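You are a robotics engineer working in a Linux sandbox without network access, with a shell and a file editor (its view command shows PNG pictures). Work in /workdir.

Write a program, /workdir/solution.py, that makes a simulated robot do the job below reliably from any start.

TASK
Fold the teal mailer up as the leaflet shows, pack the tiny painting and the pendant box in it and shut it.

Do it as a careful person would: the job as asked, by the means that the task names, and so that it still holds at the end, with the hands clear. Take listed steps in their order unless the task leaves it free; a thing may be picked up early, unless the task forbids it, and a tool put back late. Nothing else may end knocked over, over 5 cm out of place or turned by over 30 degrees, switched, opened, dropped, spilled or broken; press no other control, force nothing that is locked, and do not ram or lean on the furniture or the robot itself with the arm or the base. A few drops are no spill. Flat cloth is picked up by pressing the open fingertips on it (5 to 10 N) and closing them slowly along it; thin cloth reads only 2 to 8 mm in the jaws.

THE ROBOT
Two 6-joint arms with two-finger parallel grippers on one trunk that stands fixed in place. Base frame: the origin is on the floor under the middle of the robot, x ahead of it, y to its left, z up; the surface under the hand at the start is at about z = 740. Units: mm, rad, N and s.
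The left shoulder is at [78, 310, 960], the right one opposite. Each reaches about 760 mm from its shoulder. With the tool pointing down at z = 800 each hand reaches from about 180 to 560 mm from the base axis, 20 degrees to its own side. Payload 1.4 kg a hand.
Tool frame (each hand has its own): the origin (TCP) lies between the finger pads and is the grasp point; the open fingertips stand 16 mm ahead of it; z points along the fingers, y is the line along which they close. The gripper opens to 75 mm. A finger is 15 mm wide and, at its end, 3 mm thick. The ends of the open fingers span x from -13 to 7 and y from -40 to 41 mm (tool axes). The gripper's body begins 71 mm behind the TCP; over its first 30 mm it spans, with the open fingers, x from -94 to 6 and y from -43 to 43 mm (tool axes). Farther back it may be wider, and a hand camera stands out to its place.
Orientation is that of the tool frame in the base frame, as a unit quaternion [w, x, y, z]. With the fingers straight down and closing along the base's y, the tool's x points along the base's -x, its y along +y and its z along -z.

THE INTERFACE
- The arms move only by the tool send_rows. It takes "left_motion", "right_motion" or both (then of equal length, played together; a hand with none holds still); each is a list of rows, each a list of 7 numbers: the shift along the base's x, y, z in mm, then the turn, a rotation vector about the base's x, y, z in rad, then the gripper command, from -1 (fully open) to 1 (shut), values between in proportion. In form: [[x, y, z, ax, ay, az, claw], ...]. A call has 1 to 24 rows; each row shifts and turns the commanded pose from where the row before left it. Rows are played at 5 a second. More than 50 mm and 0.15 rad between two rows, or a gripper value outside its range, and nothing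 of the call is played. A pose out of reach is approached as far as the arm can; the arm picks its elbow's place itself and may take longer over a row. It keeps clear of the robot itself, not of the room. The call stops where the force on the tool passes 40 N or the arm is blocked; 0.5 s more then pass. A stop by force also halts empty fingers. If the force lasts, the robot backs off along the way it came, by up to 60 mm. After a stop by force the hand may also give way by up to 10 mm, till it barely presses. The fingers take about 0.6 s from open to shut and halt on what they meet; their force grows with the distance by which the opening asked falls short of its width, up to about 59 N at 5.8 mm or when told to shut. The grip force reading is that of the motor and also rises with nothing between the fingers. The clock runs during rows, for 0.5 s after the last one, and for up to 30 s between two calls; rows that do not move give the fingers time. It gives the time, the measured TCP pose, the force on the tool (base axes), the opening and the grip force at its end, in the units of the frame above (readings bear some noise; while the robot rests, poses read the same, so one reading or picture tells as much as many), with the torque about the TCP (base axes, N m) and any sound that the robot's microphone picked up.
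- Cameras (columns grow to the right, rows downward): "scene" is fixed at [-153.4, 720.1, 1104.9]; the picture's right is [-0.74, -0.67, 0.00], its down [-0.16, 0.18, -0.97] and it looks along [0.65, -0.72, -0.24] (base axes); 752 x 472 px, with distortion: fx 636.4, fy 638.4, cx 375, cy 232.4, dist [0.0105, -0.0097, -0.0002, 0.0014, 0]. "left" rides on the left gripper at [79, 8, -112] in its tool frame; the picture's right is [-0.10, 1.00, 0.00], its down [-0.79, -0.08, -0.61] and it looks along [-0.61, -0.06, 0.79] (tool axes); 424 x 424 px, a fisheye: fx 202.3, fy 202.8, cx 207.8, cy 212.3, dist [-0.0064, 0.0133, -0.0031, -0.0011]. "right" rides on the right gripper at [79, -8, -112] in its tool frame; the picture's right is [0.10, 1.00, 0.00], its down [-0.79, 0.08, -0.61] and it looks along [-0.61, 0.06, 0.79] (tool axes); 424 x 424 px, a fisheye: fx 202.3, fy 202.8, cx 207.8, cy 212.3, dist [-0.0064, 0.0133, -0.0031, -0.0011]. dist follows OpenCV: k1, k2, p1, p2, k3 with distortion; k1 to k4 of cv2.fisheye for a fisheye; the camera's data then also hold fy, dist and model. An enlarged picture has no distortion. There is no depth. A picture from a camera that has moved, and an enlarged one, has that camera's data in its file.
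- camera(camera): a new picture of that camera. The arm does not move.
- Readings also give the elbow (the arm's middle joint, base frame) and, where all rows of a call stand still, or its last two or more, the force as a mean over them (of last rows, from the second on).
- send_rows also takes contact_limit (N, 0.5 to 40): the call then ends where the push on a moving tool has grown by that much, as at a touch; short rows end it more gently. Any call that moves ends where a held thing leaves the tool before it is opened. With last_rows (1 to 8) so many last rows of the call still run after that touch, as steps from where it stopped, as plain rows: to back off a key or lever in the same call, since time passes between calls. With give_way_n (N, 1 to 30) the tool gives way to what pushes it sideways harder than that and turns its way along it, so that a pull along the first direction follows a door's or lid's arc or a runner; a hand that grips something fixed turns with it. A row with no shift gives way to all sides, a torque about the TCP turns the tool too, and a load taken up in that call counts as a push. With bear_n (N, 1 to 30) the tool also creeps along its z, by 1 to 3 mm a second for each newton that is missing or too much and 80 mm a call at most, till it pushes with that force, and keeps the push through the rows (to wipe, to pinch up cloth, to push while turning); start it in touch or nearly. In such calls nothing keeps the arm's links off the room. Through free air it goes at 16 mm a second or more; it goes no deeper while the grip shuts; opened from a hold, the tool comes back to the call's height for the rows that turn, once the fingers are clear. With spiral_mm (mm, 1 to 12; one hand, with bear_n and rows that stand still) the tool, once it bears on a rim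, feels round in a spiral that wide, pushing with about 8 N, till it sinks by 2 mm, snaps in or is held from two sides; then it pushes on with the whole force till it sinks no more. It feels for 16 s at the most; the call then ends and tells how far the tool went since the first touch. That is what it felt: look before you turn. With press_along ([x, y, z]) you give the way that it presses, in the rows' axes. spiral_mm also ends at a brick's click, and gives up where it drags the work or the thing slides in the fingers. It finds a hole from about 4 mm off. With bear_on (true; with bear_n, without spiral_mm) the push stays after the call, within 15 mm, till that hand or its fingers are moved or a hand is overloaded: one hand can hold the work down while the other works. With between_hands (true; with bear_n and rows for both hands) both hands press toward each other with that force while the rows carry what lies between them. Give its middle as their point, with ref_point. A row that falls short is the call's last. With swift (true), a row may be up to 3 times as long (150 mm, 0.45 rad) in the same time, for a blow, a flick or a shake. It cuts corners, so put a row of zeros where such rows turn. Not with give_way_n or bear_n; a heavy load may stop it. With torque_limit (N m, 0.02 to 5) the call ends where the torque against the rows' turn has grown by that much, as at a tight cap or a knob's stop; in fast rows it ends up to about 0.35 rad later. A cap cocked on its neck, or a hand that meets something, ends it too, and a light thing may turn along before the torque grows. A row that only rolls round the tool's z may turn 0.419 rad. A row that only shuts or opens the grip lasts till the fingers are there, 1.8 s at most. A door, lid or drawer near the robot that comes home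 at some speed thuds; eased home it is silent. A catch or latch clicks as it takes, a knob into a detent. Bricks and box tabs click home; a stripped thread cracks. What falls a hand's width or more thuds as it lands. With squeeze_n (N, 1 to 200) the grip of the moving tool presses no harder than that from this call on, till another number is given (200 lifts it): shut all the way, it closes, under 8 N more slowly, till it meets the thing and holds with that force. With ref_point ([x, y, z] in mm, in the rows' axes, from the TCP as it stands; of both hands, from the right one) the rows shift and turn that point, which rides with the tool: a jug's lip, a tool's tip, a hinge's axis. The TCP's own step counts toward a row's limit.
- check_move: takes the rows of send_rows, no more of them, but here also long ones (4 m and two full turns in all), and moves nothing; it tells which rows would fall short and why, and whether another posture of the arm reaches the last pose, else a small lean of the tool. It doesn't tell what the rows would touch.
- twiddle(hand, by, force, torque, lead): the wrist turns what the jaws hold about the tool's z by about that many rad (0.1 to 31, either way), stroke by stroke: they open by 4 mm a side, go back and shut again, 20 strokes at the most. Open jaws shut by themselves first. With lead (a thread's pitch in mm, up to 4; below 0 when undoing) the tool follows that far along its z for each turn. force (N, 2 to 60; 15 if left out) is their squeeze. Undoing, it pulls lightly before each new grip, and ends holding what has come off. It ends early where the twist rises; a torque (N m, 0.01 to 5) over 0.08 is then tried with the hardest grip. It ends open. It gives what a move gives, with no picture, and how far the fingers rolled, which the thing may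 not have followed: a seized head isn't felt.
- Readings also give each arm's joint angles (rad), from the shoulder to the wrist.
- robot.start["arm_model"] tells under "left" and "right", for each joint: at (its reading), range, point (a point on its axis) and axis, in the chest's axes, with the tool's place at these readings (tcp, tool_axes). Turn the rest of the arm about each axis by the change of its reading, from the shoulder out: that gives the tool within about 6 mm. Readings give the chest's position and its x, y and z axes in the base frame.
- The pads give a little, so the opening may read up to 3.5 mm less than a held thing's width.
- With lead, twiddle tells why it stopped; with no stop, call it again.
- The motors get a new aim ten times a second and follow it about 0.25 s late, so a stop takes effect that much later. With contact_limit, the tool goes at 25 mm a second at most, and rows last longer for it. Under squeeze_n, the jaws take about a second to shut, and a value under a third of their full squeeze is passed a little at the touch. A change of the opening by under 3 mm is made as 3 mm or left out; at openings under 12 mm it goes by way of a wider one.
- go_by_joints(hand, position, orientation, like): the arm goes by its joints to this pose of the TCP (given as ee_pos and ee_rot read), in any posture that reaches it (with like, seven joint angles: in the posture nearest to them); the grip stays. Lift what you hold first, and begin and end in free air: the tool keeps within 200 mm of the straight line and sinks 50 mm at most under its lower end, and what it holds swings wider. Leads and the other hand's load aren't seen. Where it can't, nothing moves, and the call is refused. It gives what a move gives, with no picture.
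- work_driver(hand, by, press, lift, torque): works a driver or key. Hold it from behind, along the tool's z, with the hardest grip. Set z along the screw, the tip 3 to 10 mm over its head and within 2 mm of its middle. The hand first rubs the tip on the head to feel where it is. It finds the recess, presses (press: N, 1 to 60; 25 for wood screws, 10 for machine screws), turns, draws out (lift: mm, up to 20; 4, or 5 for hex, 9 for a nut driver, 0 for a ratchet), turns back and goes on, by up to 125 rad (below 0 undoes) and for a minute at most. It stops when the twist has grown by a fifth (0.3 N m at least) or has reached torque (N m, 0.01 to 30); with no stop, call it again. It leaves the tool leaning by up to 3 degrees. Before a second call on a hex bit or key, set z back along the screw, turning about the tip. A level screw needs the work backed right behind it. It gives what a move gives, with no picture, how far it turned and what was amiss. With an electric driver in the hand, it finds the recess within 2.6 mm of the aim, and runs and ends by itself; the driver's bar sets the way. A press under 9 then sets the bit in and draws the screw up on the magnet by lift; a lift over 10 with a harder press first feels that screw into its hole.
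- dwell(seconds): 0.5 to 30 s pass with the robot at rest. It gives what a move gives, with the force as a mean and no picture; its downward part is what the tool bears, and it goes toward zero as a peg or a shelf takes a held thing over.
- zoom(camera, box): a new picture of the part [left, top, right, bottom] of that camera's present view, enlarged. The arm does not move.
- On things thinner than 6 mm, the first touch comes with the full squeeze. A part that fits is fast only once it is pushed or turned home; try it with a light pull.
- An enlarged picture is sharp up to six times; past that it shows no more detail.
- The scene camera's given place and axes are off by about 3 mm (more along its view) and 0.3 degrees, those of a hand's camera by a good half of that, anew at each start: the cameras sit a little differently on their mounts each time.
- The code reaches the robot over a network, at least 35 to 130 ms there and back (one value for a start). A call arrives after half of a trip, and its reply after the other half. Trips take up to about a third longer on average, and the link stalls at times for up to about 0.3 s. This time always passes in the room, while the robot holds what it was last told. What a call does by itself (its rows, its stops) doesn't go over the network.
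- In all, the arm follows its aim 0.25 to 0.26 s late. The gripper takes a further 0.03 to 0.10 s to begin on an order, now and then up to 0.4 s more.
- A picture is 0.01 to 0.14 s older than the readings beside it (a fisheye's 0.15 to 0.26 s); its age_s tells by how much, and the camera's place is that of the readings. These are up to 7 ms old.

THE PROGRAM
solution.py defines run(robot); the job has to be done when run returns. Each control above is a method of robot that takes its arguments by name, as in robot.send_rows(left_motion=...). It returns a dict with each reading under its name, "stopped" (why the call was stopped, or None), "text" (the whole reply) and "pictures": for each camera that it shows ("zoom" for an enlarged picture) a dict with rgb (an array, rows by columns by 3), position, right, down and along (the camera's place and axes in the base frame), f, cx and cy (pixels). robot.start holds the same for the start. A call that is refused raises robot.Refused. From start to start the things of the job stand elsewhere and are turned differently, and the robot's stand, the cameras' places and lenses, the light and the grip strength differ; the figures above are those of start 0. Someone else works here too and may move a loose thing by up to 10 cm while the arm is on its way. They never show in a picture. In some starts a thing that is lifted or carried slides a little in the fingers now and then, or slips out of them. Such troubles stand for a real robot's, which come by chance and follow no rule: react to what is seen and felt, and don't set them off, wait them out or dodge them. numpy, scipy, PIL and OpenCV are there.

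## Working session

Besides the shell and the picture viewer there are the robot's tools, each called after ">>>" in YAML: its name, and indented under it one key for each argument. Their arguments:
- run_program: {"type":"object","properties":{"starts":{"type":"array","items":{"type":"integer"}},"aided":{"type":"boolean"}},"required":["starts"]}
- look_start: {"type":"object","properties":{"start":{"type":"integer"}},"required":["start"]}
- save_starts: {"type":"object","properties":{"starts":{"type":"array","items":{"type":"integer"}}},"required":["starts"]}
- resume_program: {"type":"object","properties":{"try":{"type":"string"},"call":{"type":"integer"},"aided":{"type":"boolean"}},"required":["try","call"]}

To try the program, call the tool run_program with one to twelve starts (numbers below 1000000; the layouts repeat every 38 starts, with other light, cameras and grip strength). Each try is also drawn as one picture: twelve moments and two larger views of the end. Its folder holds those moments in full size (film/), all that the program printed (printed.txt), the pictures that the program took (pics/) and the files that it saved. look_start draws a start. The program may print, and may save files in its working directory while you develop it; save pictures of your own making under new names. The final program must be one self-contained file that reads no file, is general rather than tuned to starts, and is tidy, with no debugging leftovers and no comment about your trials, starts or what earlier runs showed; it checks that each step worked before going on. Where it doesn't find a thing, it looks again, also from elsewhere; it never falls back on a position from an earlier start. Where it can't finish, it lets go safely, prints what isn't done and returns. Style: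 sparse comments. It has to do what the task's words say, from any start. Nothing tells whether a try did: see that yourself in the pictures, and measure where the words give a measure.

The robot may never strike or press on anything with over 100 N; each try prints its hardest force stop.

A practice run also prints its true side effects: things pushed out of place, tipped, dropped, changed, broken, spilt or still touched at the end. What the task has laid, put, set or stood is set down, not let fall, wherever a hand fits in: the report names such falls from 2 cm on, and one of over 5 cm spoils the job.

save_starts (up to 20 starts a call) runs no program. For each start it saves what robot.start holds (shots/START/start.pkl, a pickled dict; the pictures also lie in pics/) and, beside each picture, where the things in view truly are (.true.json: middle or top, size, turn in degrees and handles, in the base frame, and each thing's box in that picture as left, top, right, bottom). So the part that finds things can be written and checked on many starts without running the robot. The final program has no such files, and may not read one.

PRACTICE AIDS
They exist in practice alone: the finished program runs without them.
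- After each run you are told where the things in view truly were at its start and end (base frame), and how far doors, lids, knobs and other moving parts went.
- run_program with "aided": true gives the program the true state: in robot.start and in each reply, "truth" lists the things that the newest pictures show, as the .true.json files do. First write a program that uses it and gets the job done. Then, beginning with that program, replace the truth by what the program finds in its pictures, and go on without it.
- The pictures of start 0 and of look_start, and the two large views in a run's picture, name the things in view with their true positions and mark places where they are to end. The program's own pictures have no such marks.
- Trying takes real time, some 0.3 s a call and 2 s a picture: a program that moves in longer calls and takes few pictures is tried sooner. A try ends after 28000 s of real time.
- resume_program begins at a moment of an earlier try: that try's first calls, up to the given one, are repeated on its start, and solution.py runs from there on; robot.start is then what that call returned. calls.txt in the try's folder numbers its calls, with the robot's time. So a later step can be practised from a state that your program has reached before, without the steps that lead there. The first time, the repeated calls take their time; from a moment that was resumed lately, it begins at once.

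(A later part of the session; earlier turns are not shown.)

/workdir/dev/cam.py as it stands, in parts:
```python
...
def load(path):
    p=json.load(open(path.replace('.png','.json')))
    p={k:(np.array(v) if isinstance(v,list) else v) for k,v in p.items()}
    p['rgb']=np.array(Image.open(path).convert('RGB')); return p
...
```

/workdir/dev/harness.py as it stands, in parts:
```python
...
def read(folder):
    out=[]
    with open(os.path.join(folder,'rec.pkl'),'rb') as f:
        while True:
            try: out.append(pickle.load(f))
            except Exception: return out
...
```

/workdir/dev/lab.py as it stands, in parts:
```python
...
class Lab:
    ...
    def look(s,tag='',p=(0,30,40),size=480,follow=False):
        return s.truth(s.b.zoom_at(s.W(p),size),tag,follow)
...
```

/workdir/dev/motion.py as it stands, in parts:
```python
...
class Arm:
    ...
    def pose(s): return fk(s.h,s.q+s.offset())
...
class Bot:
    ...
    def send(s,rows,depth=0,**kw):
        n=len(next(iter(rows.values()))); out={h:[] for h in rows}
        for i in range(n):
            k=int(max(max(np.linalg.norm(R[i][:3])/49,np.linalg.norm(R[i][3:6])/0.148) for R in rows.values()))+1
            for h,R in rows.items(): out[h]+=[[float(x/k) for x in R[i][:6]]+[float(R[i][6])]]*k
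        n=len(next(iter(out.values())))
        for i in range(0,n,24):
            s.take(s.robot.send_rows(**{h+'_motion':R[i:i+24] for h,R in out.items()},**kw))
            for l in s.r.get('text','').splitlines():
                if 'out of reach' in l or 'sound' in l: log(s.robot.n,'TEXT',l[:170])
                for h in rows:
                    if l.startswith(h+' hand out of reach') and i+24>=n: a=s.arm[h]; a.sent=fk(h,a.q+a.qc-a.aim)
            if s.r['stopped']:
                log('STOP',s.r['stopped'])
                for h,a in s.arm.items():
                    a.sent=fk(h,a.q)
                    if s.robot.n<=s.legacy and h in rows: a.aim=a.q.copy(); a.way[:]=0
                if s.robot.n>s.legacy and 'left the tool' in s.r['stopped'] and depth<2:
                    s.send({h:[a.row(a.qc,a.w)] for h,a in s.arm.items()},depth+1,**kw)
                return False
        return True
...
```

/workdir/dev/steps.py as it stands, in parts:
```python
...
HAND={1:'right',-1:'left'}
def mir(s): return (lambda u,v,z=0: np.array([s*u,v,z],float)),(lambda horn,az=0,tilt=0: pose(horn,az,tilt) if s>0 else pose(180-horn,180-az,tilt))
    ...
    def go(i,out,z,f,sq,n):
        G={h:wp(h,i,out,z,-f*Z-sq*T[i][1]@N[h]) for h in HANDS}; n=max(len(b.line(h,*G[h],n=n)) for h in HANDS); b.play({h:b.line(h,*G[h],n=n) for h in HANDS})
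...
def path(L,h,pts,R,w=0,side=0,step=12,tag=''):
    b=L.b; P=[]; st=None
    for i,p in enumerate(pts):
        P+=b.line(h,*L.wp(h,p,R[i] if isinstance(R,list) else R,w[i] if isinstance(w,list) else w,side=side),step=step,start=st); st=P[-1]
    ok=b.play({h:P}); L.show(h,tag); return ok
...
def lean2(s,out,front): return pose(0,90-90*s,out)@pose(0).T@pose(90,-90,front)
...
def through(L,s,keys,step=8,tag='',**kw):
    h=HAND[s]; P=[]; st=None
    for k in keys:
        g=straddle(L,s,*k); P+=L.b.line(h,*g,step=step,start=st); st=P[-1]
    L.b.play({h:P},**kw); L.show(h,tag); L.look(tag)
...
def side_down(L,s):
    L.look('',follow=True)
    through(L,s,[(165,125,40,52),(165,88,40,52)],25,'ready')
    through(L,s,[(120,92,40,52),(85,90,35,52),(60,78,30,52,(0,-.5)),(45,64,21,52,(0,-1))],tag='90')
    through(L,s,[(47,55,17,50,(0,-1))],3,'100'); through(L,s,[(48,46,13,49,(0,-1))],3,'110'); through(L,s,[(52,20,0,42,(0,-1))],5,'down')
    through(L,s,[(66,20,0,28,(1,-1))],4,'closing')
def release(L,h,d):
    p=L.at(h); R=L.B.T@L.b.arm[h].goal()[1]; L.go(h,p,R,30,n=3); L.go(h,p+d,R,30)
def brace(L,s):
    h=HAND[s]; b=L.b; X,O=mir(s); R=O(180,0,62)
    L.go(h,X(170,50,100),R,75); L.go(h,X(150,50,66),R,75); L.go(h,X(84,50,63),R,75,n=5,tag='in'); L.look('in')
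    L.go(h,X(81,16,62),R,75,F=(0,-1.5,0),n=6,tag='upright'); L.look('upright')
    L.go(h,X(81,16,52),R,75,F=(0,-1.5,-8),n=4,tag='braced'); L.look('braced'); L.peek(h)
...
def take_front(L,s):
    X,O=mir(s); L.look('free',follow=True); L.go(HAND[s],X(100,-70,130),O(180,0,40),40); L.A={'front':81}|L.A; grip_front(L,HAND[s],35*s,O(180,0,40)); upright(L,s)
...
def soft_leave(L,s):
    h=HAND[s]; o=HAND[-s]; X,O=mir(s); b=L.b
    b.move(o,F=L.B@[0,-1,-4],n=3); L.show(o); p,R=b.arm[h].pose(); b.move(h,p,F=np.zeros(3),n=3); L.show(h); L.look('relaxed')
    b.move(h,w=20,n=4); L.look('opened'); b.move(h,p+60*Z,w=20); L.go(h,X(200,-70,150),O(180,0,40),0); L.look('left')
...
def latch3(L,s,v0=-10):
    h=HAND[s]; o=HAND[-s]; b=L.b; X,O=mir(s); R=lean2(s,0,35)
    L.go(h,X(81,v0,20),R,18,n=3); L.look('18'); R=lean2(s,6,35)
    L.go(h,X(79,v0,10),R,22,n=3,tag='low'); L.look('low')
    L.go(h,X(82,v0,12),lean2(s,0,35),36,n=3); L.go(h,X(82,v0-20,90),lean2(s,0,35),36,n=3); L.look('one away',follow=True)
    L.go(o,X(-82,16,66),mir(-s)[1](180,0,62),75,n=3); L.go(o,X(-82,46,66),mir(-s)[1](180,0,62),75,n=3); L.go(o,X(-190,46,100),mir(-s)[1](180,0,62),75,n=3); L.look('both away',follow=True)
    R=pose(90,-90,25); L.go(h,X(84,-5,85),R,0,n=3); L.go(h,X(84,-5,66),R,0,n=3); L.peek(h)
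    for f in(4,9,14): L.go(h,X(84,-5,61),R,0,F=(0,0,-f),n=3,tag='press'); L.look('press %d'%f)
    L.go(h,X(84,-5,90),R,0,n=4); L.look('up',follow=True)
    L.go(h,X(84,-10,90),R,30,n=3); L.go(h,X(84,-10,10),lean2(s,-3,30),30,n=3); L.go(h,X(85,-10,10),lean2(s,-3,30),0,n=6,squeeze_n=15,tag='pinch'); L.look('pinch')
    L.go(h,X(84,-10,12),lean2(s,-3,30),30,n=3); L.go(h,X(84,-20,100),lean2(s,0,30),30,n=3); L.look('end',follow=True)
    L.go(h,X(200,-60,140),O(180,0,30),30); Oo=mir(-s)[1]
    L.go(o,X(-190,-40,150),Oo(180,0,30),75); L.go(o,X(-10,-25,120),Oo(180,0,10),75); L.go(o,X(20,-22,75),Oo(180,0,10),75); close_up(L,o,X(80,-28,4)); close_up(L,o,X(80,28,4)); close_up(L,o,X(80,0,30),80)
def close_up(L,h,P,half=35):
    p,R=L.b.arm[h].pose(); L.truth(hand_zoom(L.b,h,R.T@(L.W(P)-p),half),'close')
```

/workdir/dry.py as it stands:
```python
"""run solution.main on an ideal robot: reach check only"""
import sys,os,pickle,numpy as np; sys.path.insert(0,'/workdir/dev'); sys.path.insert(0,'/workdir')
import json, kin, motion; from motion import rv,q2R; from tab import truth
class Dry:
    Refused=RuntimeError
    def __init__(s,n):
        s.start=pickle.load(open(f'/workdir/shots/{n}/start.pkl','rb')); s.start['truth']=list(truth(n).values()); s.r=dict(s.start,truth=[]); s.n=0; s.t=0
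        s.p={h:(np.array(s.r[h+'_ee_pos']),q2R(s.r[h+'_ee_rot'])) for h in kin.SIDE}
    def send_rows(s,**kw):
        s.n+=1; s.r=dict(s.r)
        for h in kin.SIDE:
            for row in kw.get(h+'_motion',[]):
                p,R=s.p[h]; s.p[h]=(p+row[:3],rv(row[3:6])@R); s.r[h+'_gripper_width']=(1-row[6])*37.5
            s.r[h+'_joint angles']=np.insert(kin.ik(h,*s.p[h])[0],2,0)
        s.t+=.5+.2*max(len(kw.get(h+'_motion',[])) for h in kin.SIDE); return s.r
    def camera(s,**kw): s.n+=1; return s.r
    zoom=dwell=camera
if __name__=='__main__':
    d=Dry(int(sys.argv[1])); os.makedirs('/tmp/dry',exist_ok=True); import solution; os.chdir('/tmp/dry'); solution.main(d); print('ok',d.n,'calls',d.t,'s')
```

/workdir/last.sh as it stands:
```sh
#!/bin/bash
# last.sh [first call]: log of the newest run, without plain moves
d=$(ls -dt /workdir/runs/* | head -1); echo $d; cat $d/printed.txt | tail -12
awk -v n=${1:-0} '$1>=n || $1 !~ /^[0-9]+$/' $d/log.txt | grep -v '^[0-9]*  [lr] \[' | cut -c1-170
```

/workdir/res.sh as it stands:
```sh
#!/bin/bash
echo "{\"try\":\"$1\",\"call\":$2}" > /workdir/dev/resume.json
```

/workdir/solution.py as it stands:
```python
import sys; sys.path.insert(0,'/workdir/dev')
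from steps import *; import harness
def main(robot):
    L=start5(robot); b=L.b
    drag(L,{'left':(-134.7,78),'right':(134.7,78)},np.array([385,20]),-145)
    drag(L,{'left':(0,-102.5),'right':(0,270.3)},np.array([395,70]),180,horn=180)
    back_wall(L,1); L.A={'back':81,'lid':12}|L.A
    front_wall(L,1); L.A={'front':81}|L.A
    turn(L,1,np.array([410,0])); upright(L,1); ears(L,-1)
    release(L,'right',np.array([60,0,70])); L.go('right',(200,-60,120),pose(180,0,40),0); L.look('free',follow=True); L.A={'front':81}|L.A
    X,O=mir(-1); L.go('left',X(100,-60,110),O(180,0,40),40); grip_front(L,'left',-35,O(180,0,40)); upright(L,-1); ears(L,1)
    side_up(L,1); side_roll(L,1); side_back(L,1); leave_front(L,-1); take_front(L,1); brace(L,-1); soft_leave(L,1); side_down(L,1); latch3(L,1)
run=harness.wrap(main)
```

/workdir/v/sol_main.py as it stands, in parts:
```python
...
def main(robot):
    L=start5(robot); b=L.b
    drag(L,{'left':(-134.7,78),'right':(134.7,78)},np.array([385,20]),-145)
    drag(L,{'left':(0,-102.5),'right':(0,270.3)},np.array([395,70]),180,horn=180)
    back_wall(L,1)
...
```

View /workdir/v/a.png

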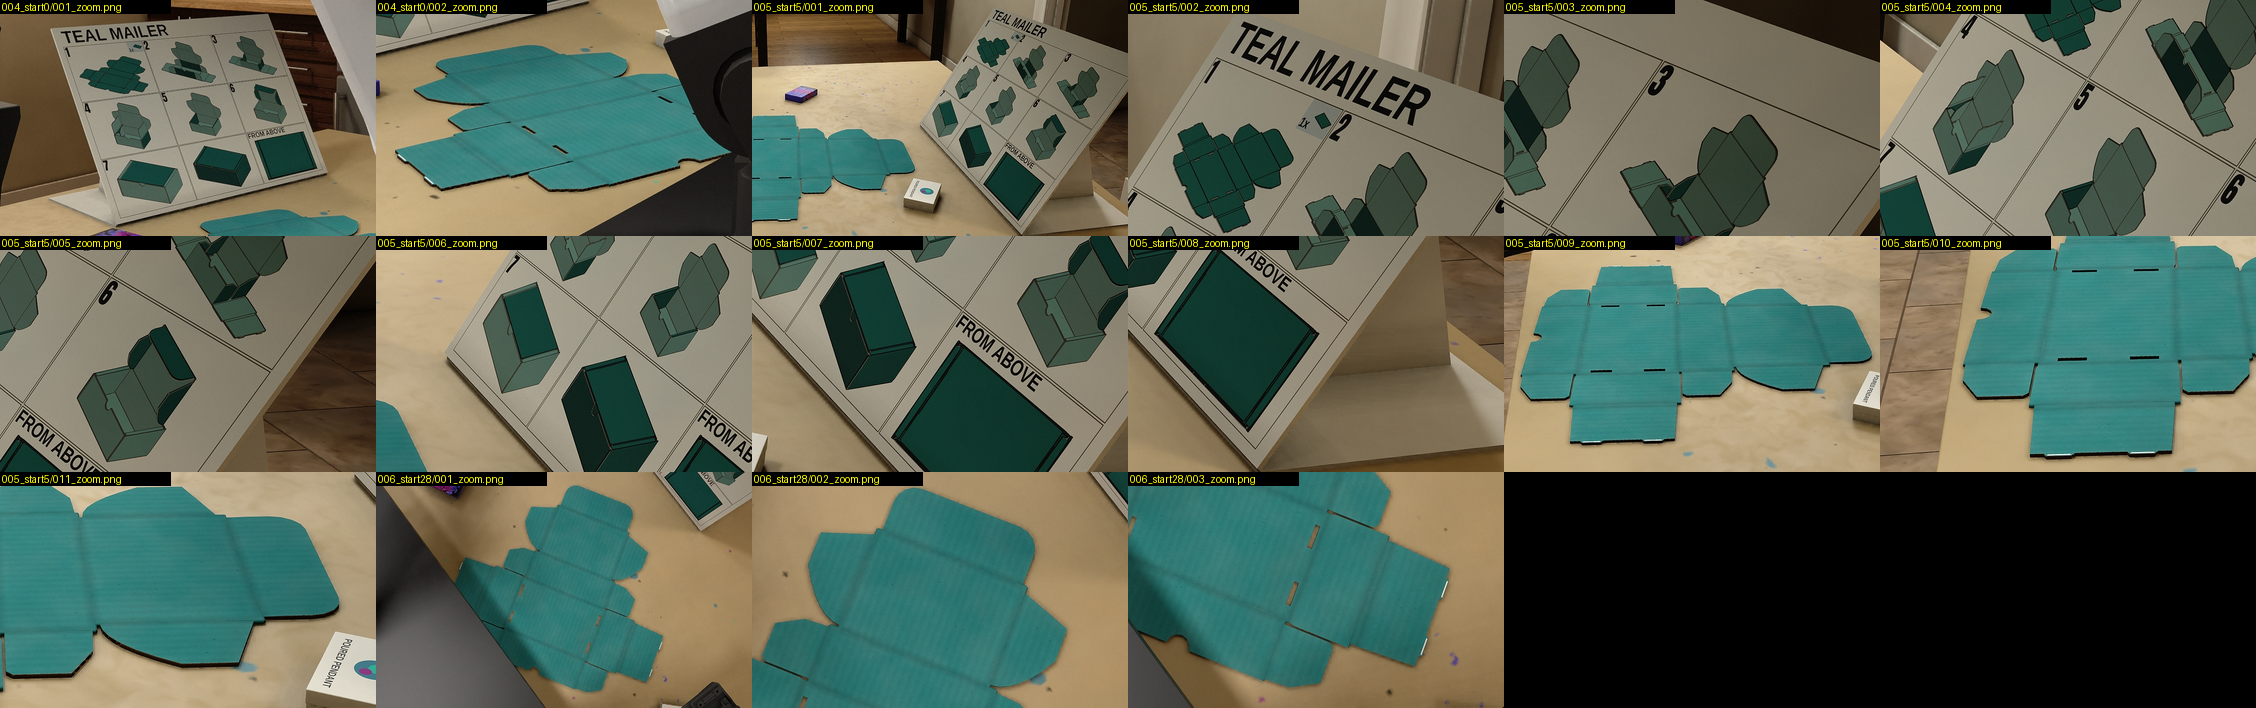

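```bash
cd /workdir
python3 - <<'E'
s=open('dev/steps.py').read()
i=s.index("    L.go(h,X(200,-60,140),O(180,0,30),30); Oo"); j=s.index("def close_up")
s=s[:i]+s[j:]
s+='''def seat(L,s):
    h=HAND[s]; o=HAND[-s]; b=L.b; X,O=mir(s); Xo,Oo=mir(-s); R=lean2(s,-3,28); Ro=Oo(205,25,62)
    L.go(o,Xo(190,120,110),Ro,0); L.go(o,Xo(55,85,80),Ro,0)
    L.go(h,X(84,2,90),R,26,n=3); L.go(h,X(84,2,8),R,26,n=3); L.go(h,X(84,2,4),R,26,F=(0,0,-6),n=3,tag='hold'); L.look('hold')
    for v in(68,62,57): L.go(o,Xo(55,v,80),Ro,0,n=3,tag='push'); L.look('push')
    L.go(h,X(85,2,8),R,26,n=3); L.look('lifted'); L.go(h,X(85,2,8),R,0,n=6,squeeze_n=4,tag='pinch'); L.look('pinch'); log(b.r['text'][-200:])
    L.go(h,X(85,2,4),R,0,F=(0,0,-6),n=4,tag='drag'); L.look('drag')
    L.go(h,X(85,2,6),R,26,n=6,tag='open'); L.look('open')
    L.go(o,Xo(55,90,80),Ro,0,n=3); L.look('free')
'''
open('dev/steps.py','w').write(s)
E
sed -i 's/latch3(L,1)/latch3(L,1); seat(L,1)/' solution.py; python3 dry.py 5; ./res.sh 047_start5 210
```

```text
Traceback (most recent call last):
  File "/workdir/dry.py", line 19, in <module>
    d=Dry(int(sys.argv[1])); os.makedirs('/tmp/dry',exist_ok=True); import solution; os.chdir('/tmp/dry'); solution.main(d); print('ok',d.n,'calls',d.t,'s')
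                                                                                                           ~~~~~~~~~~~~~^^^
  File "/workdir/solution.py", line 12, in main
    side_up(L,1); side_roll(L,1); side_back(L,1); leave_front(L,-1); take_front(L,1); brace(L,-1); soft_leave(L,1); side_down(L,1); latch3(L,1); seat(L,1)
                                                                                                                                                 ~~~~^^^^^
  File "/workdir/dev/steps.py", line 187, in seat
    L.go(o,Xo(190,120,110),Ro,0); L.go(o,Xo(55,85,80),Ro,0)
    ~~~~^^^^^^^^^^^^^^^^^^^^^^^^
  File "/workdir/dev/lab.py", line 18, in go
    ok=s.b.move(h,*s.wp(h,p,R,w,F,side),**kw); s.show(h,tag); return ok
  File "/workdir/dev/motion.py", line 95, in move
    return s.play({h:s.line(h,p,R,w,F,step,turn,n)},**kw)
           ~~~~~~^^^^^^^^^^^^^^^^^^^^^^^^^^^^^^^^^^^^^^^^
  File "/workdir/dev/motion.py", line 79, in play
    if m<0.0: raise RuntimeError('out of reach %s %s %s %.2f'%(h,p,np.degrees(q),m))
              ^^^^^^^^^^^^^^^^^^^^^^^^^^^^^^^^^^^^^^^^^^^^^^^^^^^^^^^^^^^^^^^^^^^^^^
RuntimeError: out of reach left [504.  203.3 853.5] [  -3.    67.4   42.5  100.3   32.9 -124.7] -0.21
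```

>>> resume_program:
  try: "047_start5"
  call: 210
  aided: true

```text
start 5: the program ran to its end; ended at 363 s after 0 calls; force stops 0; side effects: none; picture: runs/049_start5/film.png
truly, at the start (base frame, mm): teal mailer middle [424.0, -20.0, 741.0], turned -95.0 degrees; tiny painting middle [520.0, 312.0, 748.0], turned -130.0 degrees; teal mailer inside top [428.0, -20.0, 743.0], turned -95.0 degrees; pendant box middle [666.0, -204.0, 749.0], turned -121.0 degrees; teal mailer right inner wall middle [408.0, -202.0, 741.0], turned to 0.0 degrees (shut 90.0, open 0.0); teal mailer right wall top middle [411.0, -170.0, 741.0], turned to 0.0 degrees (shut 90.0, open 0.0); teal mailer left inner wall middle [440.0, 162.0, 741.0], turned to 0.0 degrees (shut 90.0, open 0.0); teal mailer right front ear middle [333.0, -121.0, 741.0], turned to -0.0 degrees (shut 90.0, open 0.0); teal mailer right outer wall middle [414.0, -137.0, 741.0], turned to -0.0 degrees (shut 90.0, open 0.0); teal mailer left wall top middle [437.0, 130.0, 741.0], turned to 0.0 degrees (shut 90.0, open 0.0); teal mailer left front ear middle [352.0, 96.0, 741.0], turned to -0.0 degrees (shut 90.0, open 0.0)
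truly, at the end (base frame, mm): teal mailer middle [385.0, 9.0, 741.0], turned -85.0 degrees; tiny painting middle [520.0, 312.0, 748.0], turned -130.0 degrees; teal mailer inside top [389.0, 9.0, 743.0], turned -85.0 degrees; pendant box middle [666.0, -204.0, 749.0], turned -121.0 degrees; teal mailer right wall top middle [393.0, -76.0, 802.0], turned to 69.7 degrees (shut 90.0, open 0.0); teal mailer right lid wing middle [453.0, -84.0, 853.0], turned to -1.3 degrees (shut 90.0, open 0.0); teal mailer right inner wall middle [392.0, -71.0, 774.0], turned to 106.9 degrees (shut 90.0, open 0.0); teal mailer right front ear middle [360.0, -79.0, 771.0], turned to 89.5 degrees (shut 90.0, open 0.0); teal mailer right outer wall middle [393.0, -79.0, 771.0], turned to 89.7 degrees (shut 90.0, open 0.0); teal mailer right back ear middle [427.0, -73.0, 773.0], turned to 89.4 degrees (shut 90.0, open 0.0); teal mailer left lid wing middle [436.0, 112.0, 853.0], turned to -0.5 degrees (shut 90.0, open 0.0); teal mailer lid middle [445.0, 14.0, 852.0], turned to 11.1 degrees (shut 90.0, open 0.0); teal mailer front wall middle [329.0, 4.0, 771.0], turned to 85.4 degrees (shut 90.0, open 0.0); teal mailer left inner wall middle [370.0, 191.0, 742.0], turned to -0.0 degrees (shut 90.0, open 0.0); teal mailer tuck flap middle [441.0, 13.0, 930.0], turned to -1.2 degrees (shut 90.0, open 0.0); teal mailer left wall top middle [373.0, 159.0, 742.0], turned to -0.0 degrees (shut 90.0, open 0.0)
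truly, parts that move: teal mailer right inner wall turns from 90 (shut) to 0 (open) degrees: 0 at the start, 0 to 106.9 on the way, 106.9 at the end; teal mailer right wall top turns from 90 (shut) to 0 (open) degrees: 0 at the start, 0 to 69.7 on the way, 69.7 at the end; teal mailer left inner wall turns from 90 (shut) to 0 (open) degrees: 0 at the start, 0 to 0 on the way, -0 at the end; teal mailer right front ear turns from 90 (shut) to 0 (open) degrees: -0 at the start, -0 to 89.5 on the way, 89.5 at the end; teal mailer right outer wall turns from 90 (shut) to 0 (open) degrees: -0 at the start, -0 to 89.7 on the way, 89.7 at the end; teal mailer left wall top turns from 90 (shut) to 0 (open) degrees: 0 at the start, 0 to 0 on the way, -0 at the end; teal mailer left front ear turns from 90 (shut) to 0 (open) degrees: -0 at the start, -0 to -0 on the way, -0 at the end; teal mailer right lid wing turns from 90 (shut) to 0 (open) degrees: -1.3 at the start, -1.3 to -1.3 on the way, -1.3 at the end
Traceback (most recent call last): | File "/workdir/dev/harness.py", line 34, in go | File "solution.py", line 12, in main | File "/workdir/dev/steps.py", line 187, in seat | File "/workdir/dev/lab.py", line 18, in go | File "/workdir/dev/motion.py", line 95, in move | File "/workdir/dev/motion.py", line 79, in play | r: out of reach left [462.8 217.8 852.5] [  -5.7   50.    75.5   80.1   31.4 -119.3] -0.02
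```

```bash
cd /workdir; ./last.sh 210
```

```text
/workdir/runs/049_start5
Traceback (most recent call last): | File "/workdir/dev/harness.py", line 34, in go | File "solution.py", line 12, in main | File "/workdir/dev/steps.py", line 187, in seat | File "/workdir/dev/lab.py", line 18, in go | File "/workdir/dev/motion.py", line 95, in move | File "/workdir/dev/motion.py", line 79, in play | r: out of reach left [462.8 217.8 852.5] [  -5.7   50.    75.5   80.1   31.4 -119.3] -0.02
210     end ([385.0, 9.0, 741.0], -85.0, 0) bearL=85 bearR=89 fearR=90 front=85 innerR=107 lid=11 outerR=90 topR=70
```

```bash
cd /workdir; cat > dry2.py <<'E'
"""replay the resume point (dev/resume.json), then go on with an ideal robot: reach check"""
import sys,os,json; sys.path.insert(0,'/workdir/dev'); sys.path.insert(0,'/workdir')
import numpy as np, harness, motion, kin, solution, traceback
from dry import Dry
c=json.load(open('/workdir/dev/resume.json')); old=harness.read('/workdir/runs/'+c['try']); n=c['call']
d=Dry(5); last=[e[2] for e in old[:n+1] if 'left_ee_pos' in e[2]][-1]; d.r=dict(last,truth=[],stopped=None,text='')
bots=[]; init=motion.Bot.__init__
def keep(s,r): init(s,r); bots.append(s)
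motion.Bot.__init__=keep
def send_rows(**kw):
    d.r=dict(d.r)
    for h,a in bots[0].arm.items(): d.r[h+'_joint angles']=np.insert(a.aim,2,0); d.r[h+'_gripper_width']=a.w
    d.t+=.5+.2*max(len(kw.get(h+'_motion',[])) for h in kin.SIDE); return d.r
d.send_rows=send_rows
os.makedirs('/tmp/dry',exist_ok=True); os.chdir('/tmp/dry'); rec=harness.Rec(d,old,n,None)
try: solution.main(rec); print('ok',rec.n,'calls',round(d.t),'s')
except Exception: print('call',rec.n,[l.strip()[-60:] for l in traceback.format_exc().splitlines() if 'steps' in l and 'File' in l][-2:],traceback.format_exc().splitlines()[-1])
E
sed -i 's/Ro=Oo(205,25,62)/Ro=Oo(180,15,55)/' dev/steps.py; python3 dry2.py
```

```text
ok 232 calls 16 s
```

>>> resume_program:
  try: "047_start5"
  call: 210
  aided: true

```text
start 5: the program ran to its end; ended at 384 s after 22 calls; force stops 0; side effects: none; picture: runs/050_start5/film.png
truly, at the start (base frame, mm): teal mailer middle [424.0, -20.0, 741.0], turned -95.0 degrees; tiny painting middle [520.0, 312.0, 748.0], turned -130.0 degrees; teal mailer inside top [428.0, -20.0, 743.0], turned -95.0 degrees; pendant box middle [666.0, -204.0, 749.0], turned -121.0 degrees; teal mailer right inner wall middle [408.0, -202.0, 741.0], turned to 0.0 degrees (shut 90.0, open 0.0); teal mailer right wall top middle [411.0, -170.0, 741.0], turned to 0.0 degrees (shut 90.0, open 0.0); teal mailer left inner wall middle [440.0, 162.0, 741.0], turned to 0.0 degrees (shut 90.0, open 0.0); teal mailer right front ear middle [333.0, -121.0, 741.0], turned to -0.0 degrees (shut 90.0, open 0.0); teal mailer right outer wall middle [414.0, -137.0, 741.0], turned to -0.0 degrees (shut 90.0, open 0.0); teal mailer left wall top middle [437.0, 130.0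, 741.0], turned to 0.0 degrees (shut 90.0, open 0.0); teal mailer left front ear middle [352.0, 96.0, 741.0], turned to -0.0 degrees (shut 90.0, open 0.0)
truly, at the end (base frame, mm): teal mailer middle [384.0, 6.0, 741.0], turned -81.0 degrees; tiny painting middle [520.0, 312.0, 748.0], turned -130.0 degrees; pendant box middle [666.0, -204.0, 749.0], turned -121.0 degrees; teal mailer right outer wall middle [397.0, -82.0, 771.0], turned to 89.7 degrees (shut 90.0, open 0.0); teal mailer right inner wall middle [396.0, -75.0, 773.0], turned to 103.7 degrees (shut 90.0, open 0.0); teal mailer right front ear middle [364.0, -83.0, 772.0], turned to 89.5 degrees (shut 90.0, open 0.0); teal mailer right wall top middle [396.0, -78.0, 801.0], turned to 75.4 degrees (shut 90.0, open 0.0); teal mailer right back ear middle [430.0, -73.0, 772.0], turned to 89.4 degrees (shut 90.0, open 0.0); teal mailer left lid wing middle [422.0, 111.0, 853.0], turned to 1.5 degrees (shut 90.0, open 0.0); teal mailer lid middle [438.0, 14.0, 852.0], turned to 13.7 degrees (shut 90.0, open 0.0); teal mailer left back ear middle [404.0, 97.0, 772.0], turned to 84.5 degrees (shut 90.0, open 0.0); teal mailer back wall middle [440.0, 14.0, 771.0], turned to 83.2 degrees (shut 90.0, open 0.0); teal mailer front wall middle [327.0, -3.0, 771.0], turned to 84.5 degrees (shut 90.0, open 0.0); teal mailer right lid wing middle [453.0, -83.0, 853.0], turned to -1.3 degrees (shut 90.0, open 0.0); teal mailer tuck flap middle [429.0, 13.0, 930.0], turned to -1.2 degrees (shut 90.0, open 0.0); teal mailer left outer wall middle [366.0, 122.0, 742.0], turned to 0.1 degrees (shut 90.0, open 0.0)
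truly, parts that move: teal mailer right inner wall turns from 90 (shut) to 0 (open) degrees: 0 at the start, 0 to 111 on the way, 103.7 at the end; teal mailer right wall top turns from 90 (shut) to 0 (open) degrees: 0 at the start, 0 to 75.4 on the way, 75.4 at the end; teal mailer left inner wall turns from 90 (shut) to 0 (open) degrees: 0 at the start, 0 to 0 on the way, -0 at the end; teal mailer right front ear turns from 90 (shut) to 0 (open) degrees: -0 at the start, -0 to 90 on the way, 89.5 at the end; teal mailer right outer wall turns from 90 (shut) to 0 (open) degrees: -0 at the start, -0 to 90.4 on the way, 89.7 at the end; teal mailer left wall top turns from 90 (shut) to 0 (open) degrees: 0 at the start, 0 to 0 on the way, -0 at the end; teal mailer left front ear turns from 90 (shut) to 0 (open) degrees: -0 at the start, -0 to 81.3 on the way, 81.3 at the end; teal mailer right lid wing turns from 90 (shut) to 0 (open) degrees: -1.3 at the start, -1.3 to -1.3 on the way, -1.3 at the end
```

```bash
cd /workdir; ./last.sh 210
```

```text
/workdir/runs/050_start5
210     end ([385.0, 9.0, 741.0], -85.0, 0) bearL=85 bearR=89 fearR=90 front=85 innerR=107 lid=11 outerR=90 topR=70
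215 hold r [88.2 -2.4  4.9] err [ 4.2 -4.4  0.9] F [ 0.3 -2.2 11. ] w 27.0
216     hold ([386.0, 9.0, 741.0], -85.0, 0) back=82 bearL=85 bearR=89 fearR=90 front=85 innerR=107 lid=11 outerR=90 topR=70
217 push l [-56.5  71.1  80.9] err [-1.5  3.1  0.9] F [-0.9  3.4 -0.8] w 0.0
218     push ([387.0, 9.0, 741.0], -85.0, 0) back=83 bearL=85 bearR=89 fearR=90 front=85 innerR=107 lid=14 outerR=90 topR=70 wingL=3
219 push l [-56.   67.   80.8] err [-1.   5.   0.8] F [-1.6  4.  -0.6] w 0.0
220     push ([386.0, 9.0, 741.0], -85.0, 0) back=83 bearL=85 bearR=89 fearL=81 fearR=90 front=85 innerR=107 lid=15 outerR=90 topR=70 wingL=6
221 push l [-55.8  64.5  80.8] err [-0.8  7.5  0.8] F [-0.6  4.9 -1.5] w 0.0
222     push ([386.0, 9.0, 742.0], -85.0, 0) back=83 bearL=85 bearR=89 fearL=81 fearR=90 front=85 innerR=107 lid=14 outerR=90 topR=70 wingL=10
224     lifted ([384.0, 8.0, 741.0], -82.0, 0) back=83 bearL=85 bearR=89 fearR=90 front=85 innerR=107 lid=14 outerR=90 topR=70 wingL=2
225 pinch r [88.4 -1.6  7.9] err [ 3.4 -3.6 -0.1] F [-0.  -0.2  0.1] w 10.1
226     pinch ([384.0, 5.0, 742.0], -82.0, 0) back=83 bearL=84 bearR=90 fearR=90 front=85 innerR=111 lid=14 outerR=90 topR=69 wingL=4
right_elbow: [189.9, -199.9, 1181.3]
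right joints allow a turn about the tool's z of: [1.571, -2.618]
chest position: [-0.2, 0.2, 959.9]
chest axes: [[1.0, 0.0, 0.0], [0.0, 1.0, 0.0], [0.0, 0.0, 1.0]]
227 drag r [89.1 -2.7  4.6] err [ 4.1 -4.7  0.6] F [ 0.7 -2.6 11. ] w 10.1
228     drag ([384.0, 5.0, 741.0], -82.0, 0) back=83 bearL=84 bearR=90 fearR=90 front=85 innerR=106 lid=14 outerR=90 topR=74 wingL=4
229 open r [94.2 -1.2  7.5] err [ 9.2 -3.2  1.5] F [-0.6 -1.2 -0.4] w 26.1
230     open ([384.0, 6.0, 741.0], -82.0, 0) back=83 bearL=84 bearR=89 fearR=90 front=84 innerR=104 lid=14 outerR=90 topR=75 wingL=2
232     free ([384.0, 6.0, 741.0], -81.0, 0) back=83 bearL=84 bearR=89 fearR=90 front=84 innerR=104 lid=14 outerR=90 topR=75
```

```bash
cd /workdir
cat >> dev/steps.py <<'E'
def brace2(L,s):
    h=HAND[s]; b=L.b; X,O=mir(s); R=O(180,0,62)
    L.go(h,X(170,0,110),R,75); L.go(h,X(78,2,76),R,75,n=3); L.go(h,X(78,2,62),R,75,F=(0,0,-5),n=4,tag='on'); L.look('on')
    L.go(h,X(78,0,57),R,56,F=(0,0,-6),n=6,tag='56'); L.look('56')
    L.go(h,X(78,0,53),R,36,F=(0,0,-7),n=6,tag='36'); L.look('36',follow=True)
def latch4(L,s,v0=-6):
    h=HAND[s]; b=L.b; X,O=mir(s); R=lean2(s,-3,30)
    L.go(h,X(80,v0,12),R,22,n=4,tag='low'); L.look('low')
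    L.go(h,X(85,v0,10),R,0,n=6,squeeze_n=5,tag='pinch'); L.look('pinch')
    L.go(h,X(85,v0,6),R,0,F=(0,0,-5),n=4,tag='drag'); L.look('drag')
    L.go(h,X(85,v0,8),R,0,n=2); L.go(h,X(85,v0,8),R,24,n=4,tag='open'); L.look('open')
    L.go(h,X(85,v0-10,90),R,24,n=4); L.look('out')
E
python3 - <<'E'
s=open('solution.py').read()
s=s.replace("take_front(L,1); brace(L,-1); soft_leave(L,1); side_down(L,1); latch3(L,1); seat(L,1)","L.look('free',follow=True); brace2(L,-1); side_down(L,1); latch4(L,1)")
open('solution.py','w').write(s)
E
./res.sh 046_start5 145; python3 dry2.py
```

```text
ok 177 calls 25 s
```

>>> resume_program:
  try: "046_start5"
  call: 145
  aided: true

```text
start 5: the program ran to its end; ended at 322 s after 32 calls; force stops 0; side effects: post box left front ear is still touched; post box left back ear is still touched; picture: runs/051_start5/film.png
truly, at the start (base frame, mm): teal mailer middle [424.0, -20.0, 741.0], turned -95.0 degrees; tiny painting middle [520.0, 312.0, 748.0], turned -130.0 degrees; teal mailer inside top [428.0, -20.0, 743.0], turned -95.0 degrees; pendant box middle [666.0, -204.0, 749.0], turned -121.0 degrees; teal mailer right inner wall middle [408.0, -202.0, 741.0], turned to 0.0 degrees (shut 90.0, open 0.0); teal mailer right wall top middle [411.0, -170.0, 741.0], turned to 0.0 degrees (shut 90.0, open 0.0); teal mailer left inner wall middle [440.0, 162.0, 741.0], turned to 0.0 degrees (shut 90.0, open 0.0); teal mailer right front ear middle [333.0, -121.0, 741.0], turned to -0.0 degrees (shut 90.0, open 0.0); teal mailer right outer wall middle [414.0, -137.0, 741.0], turned to -0.0 degrees (shut 90.0, open 0.0); teal mailer left wall top middle [437.0, 130.0, 741.0], turned to 0.0 degrees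 (shut 90.0, open 0.0); teal mailer left front ear middle [352.0, 96.0, 741.0], turned to -0.0 degrees (shut 90.0, open 0.0)
truly, at the end (base frame, mm): teal mailer middle [406.0, 9.0, 741.0], turned -88.0 degrees; tiny painting middle [520.0, 312.0, 748.0], turned -130.0 degrees; teal mailer inside top [410.0, 9.0, 743.0], turned -88.0 degrees; pendant box middle [666.0, -204.0, 749.0], turned -121.0 degrees; teal mailer left front ear middle [371.0, 95.0, 771.0], turned to 84.1 degrees (shut 90.0, open 0.0); teal mailer left back ear middle [435.0, 94.0, 770.0], turned to 92.8 degrees (shut 90.0, open 0.0); teal mailer right inner wall middle [409.0, -91.0, 811.0], turned to 38.6 degrees (shut 90.0, open 0.0); teal mailer left outer wall middle [403.0, 127.0, 742.0], turned to 0.9 degrees (shut 90.0, open 0.0); teal mailer left lid wing middle [452.0, 109.0, 853.0], turned to -0.5 degrees (shut 90.0, open 0.0); teal mailer right lid wing middle [457.0, -88.0, 853.0], turned to 0.0 degrees (shut 90.0, open 0.0); teal mailer right wall top middle [410.0, -115.0, 791.0], turned to 53.6 degrees (shut 90.0, open 0.0); teal mailer right front ear middle [376.0, -79.0, 771.0], turned to 83.4 degrees (shut 90.0, open 0.0); teal mailer left wall top middle [402.0, 160.0, 742.0], turned to 0.0 degrees (shut 90.0, open 0.0); teal mailer right outer wall middle [409.0, -98.0, 765.0], turned to 51.2 degrees (shut 90.0, open 0.0); teal mailer right back ear middle [440.0, -77.0, 770.0], turned to 84.9 degrees (shut 90.0, open 0.0); teal mailer front wall middle [350.0, 8.0, 771.0], turned to 86.2 degrees (shut 90.0, open 0.0)
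truly, parts that move: teal mailer right inner wall turns from 90 (shut) to 0 (open) degrees: 0 at the start, 0 to 69.3 on the way, 38.6 at the end; teal mailer right wall top turns from 90 (shut) to 0 (open) degrees: 0 at the start, 0 to 95.9 on the way, 53.6 at the end; teal mailer left inner wall turns from 90 (shut) to 0 (open) degrees: 0 at the start, 0 to 0 on the way, -0 at the end; teal mailer right front ear turns from 90 (shut) to 0 (open) degrees: -0 at the start, -0 to 90 on the way, 83.4 at the end; teal mailer right outer wall turns from 90 (shut) to 0 (open) degrees: -0 at the start, -0 to 90.4 on the way, 51.2 at the end; teal mailer left wall top turns from 90 (shut) to 0 (open) degrees: 0 at the start, 0 to 0 on the way, 0 at the end; teal mailer left front ear turns from 90 (shut) to 0 (open) degrees: -0 at the start, -0 to 89.5 on the way, 84.1 at the end; teal mailer front wall turns from 90 (shut) to 0 (open) degrees: 91.5 at the start, 82.6 to 91.5 on the way, 86.2 at the end
```

```bash
cd /workdir; ./last.sh 145 | sed 's/ lid=1[12]//'
```

```text
/workdir/runs/051_start5
145     free ([404.0, 9.0, 741.0], -89.0, 0) bearL=85 bearR=80 fearL=85 fearR=83 innerR=8 outerR=47 topR=40
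148 on l [-78.8   0.3  61.2] err [-0.8 -1.7 -0.8] F [-0.7 -1.9  7.8] w 74.9
149     on ([404.0, 9.0, 743.0], -89.0, 1) back=71 bearL=92 fearL=85 fearR=83 front=83 innerR=8 outerR=47 topR=40
150 56 l [-76.9  -4.   56. ] err [ 1.1 -4.  -1. ] F [-0.5 -1.6  9.2] w 55.6
151     56 ([404.0, 8.0, 741.0], -89.0, 0) back=82 bearL=94 fearL=84 front=83 innerR=8 outerR=47 topR=40
152 36 l [-77.2  -3.4  51.4] err [ 0.8 -3.4 -1.6] F [-1.1 -0.2  9.5] w 35.3
153     36 ([404.0, 8.0, 741.0], -89.0, 0) back=87 bearL=92 fearL=86 front=84 innerR=8 outerR=46 topR=40
154      ([404.0, 8.0, 741.0], -89.0, 0) back=87 bearL=92 fearL=86 front=84 innerR=8 outerR=46 topR=40
155 ready r [167.1 -16.8  83.6] err [ 2.1 -6.8 -4.4] F [-0.2  0.1  0.8] w 51.8
156     ready ([404.0, 8.0, 741.0], -89.0, 0) back=87 bearL=93 fearL=87 fearR=83 front=84 innerR=8 outerR=46 topR=40
157 90 r [42.8 -7.8 69. ] err [-2.2  2.2  5. ] F [ 1.1 -0.5  1.8] w 51.8
158     90 ([404.0, 8.0, 741.0], -89.0, 0) bearL=93 bearR=90 fearL=87 fearR=90 front=84 innerR=14 outerR=90 topR=73
159 100 r [43.9 -7.5 59.3] err [-3.1  2.5  4.3] F [ 2.1 -1.4  1.2] w 49.0
160     100 ([404.0, 8.0, 741.0], -89.0, 0) back=87 bearL=93 bearR=90 fearL=87 fearR=90 front=84 innerR=15 outerR=90 topR=84
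161 110 r [43.3 -5.6 50.8] err [-4.7  4.4  4.8] F [ 1.6 -2.   2.2] w 49.0
162     110 ([404.0, 8.0, 741.0], -89.0, 0) back=87 bearL=93 bearR=90 fearL=87 fearR=90 front=84 innerR=17 outerR=90 topR=93
163 down r [46.4 -3.2 27.3] err [-5.6  6.8  7.3] F [ 1.7 -0.9  3. ] w 42.1
164     down ([404.0, 9.0, 741.0], -89.0, 0) back=87 bearL=94 bearR=90 fearL=88 fearR=90 front=85 innerR=43 outerR=90 topR=95
165 closing r [60.8 -4.3 25.7] err [-5.2  5.7  5.7] F [-3.3  2.  -0.6] w 26.8
166     closing ([404.0, 10.0, 741.0], -89.0, 0) back=87 bearL=95 bearR=90 fearL=89 fearR=90 front=85 innerR=62 outerR=90 topR=96
167 low r [73.5  1.  22.9] err [-6.5  7.  10.9] F [ 2.2 -4.6  5.7] w 23.8
168     low ([406.0, 11.0, 741.0], -88.0, 0) back=87 bearL=97 bearR=90 fearL=89 fearR=90 front=86 innerR=68 outerR=90 topR=93
169 pinch r [74.1  1.5 22.4] err [-10.9   7.5  12.4] F [-2.2 -0.8  5.4] w 23.8
170     pinch ([407.0, 11.0, 741.0], -88.0, 0) back=87 bearL=97 bearR=90 fearL=89 fearR=90 front=86 innerR=69 outerR=90 topR=92
171 drag r [74.3  1.6 19.3] err [-10.7   7.6  13.3] F [-0.9 -1.6 11.7] w 24.1
172     drag ([407.0, 11.0, 741.0], -88.0, 0) back=87 bearL=97 bearR=90 fearL=89 fearR=90 front=86 innerR=69 outerR=90 topR=92
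174 open r [74.7  1.8 20.8] err [-10.3   7.8  12.8] F [-2.4  1.2 -1.1] w 25.4
175     open ([407.0, 11.0, 741.0], -88.0, 0) back=87 bearL=97 bearR=89 fearL=90 fearR=89 front=86 innerR=69 outerR=89 topR=93
177     out ([406.0, 9.0, 741.0], -88.0, 0) back=88 bearL=93 bearR=85 fearL=84 fearR=83 front=86 innerR=39 outerR=51 topR=54
```

```bash
cd /workdir
python3 - <<'E'
s=open('dev/steps.py').read()
s=s.replace("""    through(L,s,[(66,20,0,28,(1,-1))],4,'closing')\n""","")
i=s.index("def latch4")
s=s[:i]+'''def latch4(L,s,v0=-10):
    h=HAND[s]; b=L.b; X,O=mir(s); R=lean2(s,-2,35)
    through(L,s,[(55,6,-2,42,(0,-2))],4,'floor'); through(L,s,[(62,6,-2,30,(0,-1))],3,'closing',squeeze_n=40)
    L.go(h,X(85,v0,6),R,0,F=(0,0,-1),n=8,tag='pinch'); L.look('pinch')
    L.go(h,X(85,v0,6),R,0,n=4,squeeze_n=4,tag='light'); L.look('light')
    L.go(h,X(85,v0,8),R,24,n=4,tag='open'); L.look('open')
    L.go(h,X(85,v0-20,90),R,24,n=4); L.look('out')
'''
open('dev/steps.py','w').write(s)
s=open('dev/motion.py').read()
s=s.replace("if 'out of reach' in l or 'sound' in l:","if 'out of reach' in l or any(k in l.lower() for k in('sound','click','heard','thud')):")
open('dev/motion.py','w').write(s)
E
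./res.sh 051_start5 164; python3 dry2.py
```

```text
ok 176 calls 8 s
```

>>> resume_program:
  try: "051_start5"
  call: 164
  aided: true

```text
start 5: the program ran to its end; ended at 322 s after 12 calls; force stops 0; side effects: post box left front ear is still touched; post box left dust is still touched; post box left back ear is still touched; picture: runs/052_start5/film.png
truly, at the start (base frame, mm): teal mailer middle [424.0, -20.0, 741.0], turned -95.0 degrees; tiny painting middle [520.0, 312.0, 748.0], turned -130.0 degrees; teal mailer inside top [428.0, -20.0, 743.0], turned -95.0 degrees; pendant box middle [666.0, -204.0, 749.0], turned -121.0 degrees; teal mailer right inner wall middle [408.0, -202.0, 741.0], turned to 0.0 degrees (shut 90.0, open 0.0); teal mailer right wall top middle [411.0, -170.0, 741.0], turned to 0.0 degrees (shut 90.0, open 0.0); teal mailer left inner wall middle [440.0, 162.0, 741.0], turned to 0.0 degrees (shut 90.0, open 0.0); teal mailer right front ear middle [333.0, -121.0, 741.0], turned to -0.0 degrees (shut 90.0, open 0.0); teal mailer right outer wall middle [414.0, -137.0, 741.0], turned to -0.0 degrees (shut 90.0, open 0.0); teal mailer left wall top middle [437.0, 130.0, 741.0], turned to 0.0 degrees (shut 90.0, open 0.0); teal mailer left front ear middle [352.0, 96.0, 741.0], turned to -0.0 degrees (shut 90.0, open 0.0)
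truly, at the end (base frame, mm): teal mailer middle [404.0, 13.0, 741.0], turned -89.0 degrees; tiny painting middle [520.0, 312.0, 748.0], turned -130.0 degrees; teal mailer inside top [408.0, 13.0, 743.0], turned -89.0 degrees; pendant box middle [666.0, -204.0, 749.0], turned -121.0 degrees; teal mailer left front ear middle [370.0, 99.0, 771.0], turned to 86.6 degrees (shut 90.0, open 0.0); teal mailer left back ear middle [434.0, 96.0, 770.0], turned to 97.5 degrees (shut 90.0, open 0.0); teal mailer right wall top middle [406.0, -72.0, 801.0], turned to 76.7 degrees (shut 90.0, open 0.0); teal mailer left outer wall middle [402.0, 131.0, 742.0], turned to 0.4 degrees (shut 90.0, open 0.0); teal mailer left lid wing middle [450.0, 113.0, 853.0], turned to -0.5 degrees (shut 90.0, open 0.0); teal mailer right front ear middle [374.0, -73.0, 771.0], turned to 89.5 degrees (shut 90.0, open 0.0); teal mailer right inner wall middle [406.0, -68.0, 773.0], turned to 102.4 degrees (shut 90.0, open 0.0); teal mailer right lid wing middle [454.0, -84.0, 853.0], turned to 0.0 degrees (shut 90.0, open 0.0); teal mailer right outer wall middle [406.0, -75.0, 771.0], turned to 89.7 degrees (shut 90.0, open 0.0); teal mailer left wall top middle [401.0, 164.0, 742.0], turned to -0.0 degrees (shut 90.0, open 0.0); teal mailer front wall middle [348.0, 12.0, 771.0], turned to 85.7 degrees (shut 90.0, open 0.0); teal mailer back wall middle [459.0, 14.0, 771.0], turned to 88.6 degrees (shut 90.0, open 0.0)
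truly, parts that move: teal mailer right inner wall turns from 90 (shut) to 0 (open) degrees: 0 at the start, 0 to 109.9 on the way, 102.4 at the end; teal mailer right wall top turns from 90 (shut) to 0 (open) degrees: 0 at the start, 0 to 95.5 on the way, 76.7 at the end; teal mailer left inner wall turns from 90 (shut) to 0 (open) degrees: 0 at the start, 0 to 0 on the way, -0 at the end; teal mailer right front ear turns from 90 (shut) to 0 (open) degrees: -0 at the start, -0 to 90 on the way, 89.5 at the end; teal mailer right outer wall turns from 90 (shut) to 0 (open) degrees: -0 at the start, -0 to 90.4 on the way, 89.7 at the end; teal mailer left wall top turns from 90 (shut) to 0 (open) degrees: 0 at the start, 0 to 0 on the way, -0 at the end; teal mailer left front ear turns from 90 (shut) to 0 (open) degrees: -0 at the start, -0 to 90.2 on the way, 86.6 at the end; teal mailer right lid wing turns from 90 (shut) to 0 (open) degrees: 0 at the start, 0 to 0 on the way, 0 at the end
```

```bash
cd /workdir; ./last.sh 164 | sed 's/ lid=1[12]//'
```

```text
/workdir/runs/052_start5
164     down ([404.0, 9.0, 741.0], -89.0, 0) back=87 bearL=94 bearR=90 fearL=88 fearR=90 front=85 innerR=43 outerR=90 topR=95
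165 floor r [47.1 -6.7  8.9] err [-7.9  3.3  2.9] F [ 0.6 -0.7  2.3] w 41.9
166     floor ([404.0, 9.0, 741.0], -89.0, 0) back=87 bearL=94 bearR=90 fearL=88 fearR=90 front=85 innerR=51 outerR=90 topR=96
167 closing r [57.5 -5.8  8.3] err [-4.5  4.2  2.3] F [-2.2  1.   0.3] w 29.2
168     closing ([404.0, 11.0, 742.0], -89.0, 0) back=87 bearL=96 bearR=90 fearL=90 fearR=90 front=85 innerR=65 outerR=90 topR=95
169 pinch r [79.5 -6.3  7.8] err [-5.5  3.7  1.8] F [-3.3  2.4  0.5] w 8.6
170     pinch ([404.0, 13.0, 741.0], -89.0, 0) back=88 bearL=98 bearR=90 fearL=86 fearR=90 front=86 innerR=110 outerR=90 topR=70
171 light r [78.9 -6.6  7.9] err [-6.1  3.4  1.9] F [-2.5  2.5 -1.2] w 8.5
172     light ([404.0, 13.0, 742.0], -89.0, 0) back=89 bearL=98 bearR=90 fearL=86 fearR=90 front=86 innerR=110 outerR=90 topR=70
173 open r [ 82.8 -10.1   8.7] err [-2.2 -0.1  0.7] F [-2.   0.6 -0.6] w 23.6
174     open ([404.0, 13.0, 741.0], -89.0, 0) back=89 bearL=98 bearR=90 fearL=86 fearR=90 front=86 innerR=103 outerR=90 topR=76
176     out ([404.0, 13.0, 741.0], -89.0, 0) back=89 bearL=98 fearL=87 fearR=90 front=86 innerR=102 outerR=90 topR=77
```

```bash
cd /workdir; python3 - <<'E'
s=open('dev/motion.py').read()
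s=s.replace("if 'out of reach' in l or any(k in l.lower() for k in('sound','click','heard','thud')):","if l.strip() and not l.startswith(('time','left_','right_','chest','left joints','right joints')):")
open('dev/motion.py','w').write(s)
E
cat >> dev/steps.py <<'E'
def press_strip(L,s):
    h=HAND[s]; b=L.b; X,O=mir(s); L.look('',follow=True)
    R=pose(90,-90,25); L.go(h,X(84,-5,85),R,0,n=3); L.go(h,X(84,-5,66),R,0,n=3)
    for f in(3,10,18): L.go(h,X(84,-5,62),R,0,F=(0,0,-f),n=3,tag='press'); L.look('press %d'%f)
    L.go(h,X(84,-5,90),R,0,n=4); L.look('up',follow=True)
def unbrace(L,s):
    h=HAND[s]; X,O=mir(s); R=O(180,0,62); L.go(h,X(78,0,54),R,36,n=3); L.go(h,X(80,-3,72),R,36,n=3); L.go(h,X(150,-20,120),O(180,0,45),36); L.look('unbraced',follow=True)
def inspect(L,s):
    h,o=HAND[s],HAND[-s]; X,O=mir(s); Oo=mir(-s)[1]; L.go(h,X(200,-60,140),O(180,0,30),30)
    L.go(o,X(-150,-40,150),Oo(180,0,30),75); L.go(o,X(-10,-30,120),Oo(180,0,10),75); L.go(o,X(20,-28,75),Oo(180,0,10),75); close_up(L,o,X(80,-28,4),30)
E
sed -i 's/latch4(L,1)/latch4(L,1); press_strip(L,1); unbrace(L,-1); inspect(L,1)/' solution.py; ./res.sh 052_start5 176; python3 dry2.py
```

```text
ok 196 calls 18 s
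```

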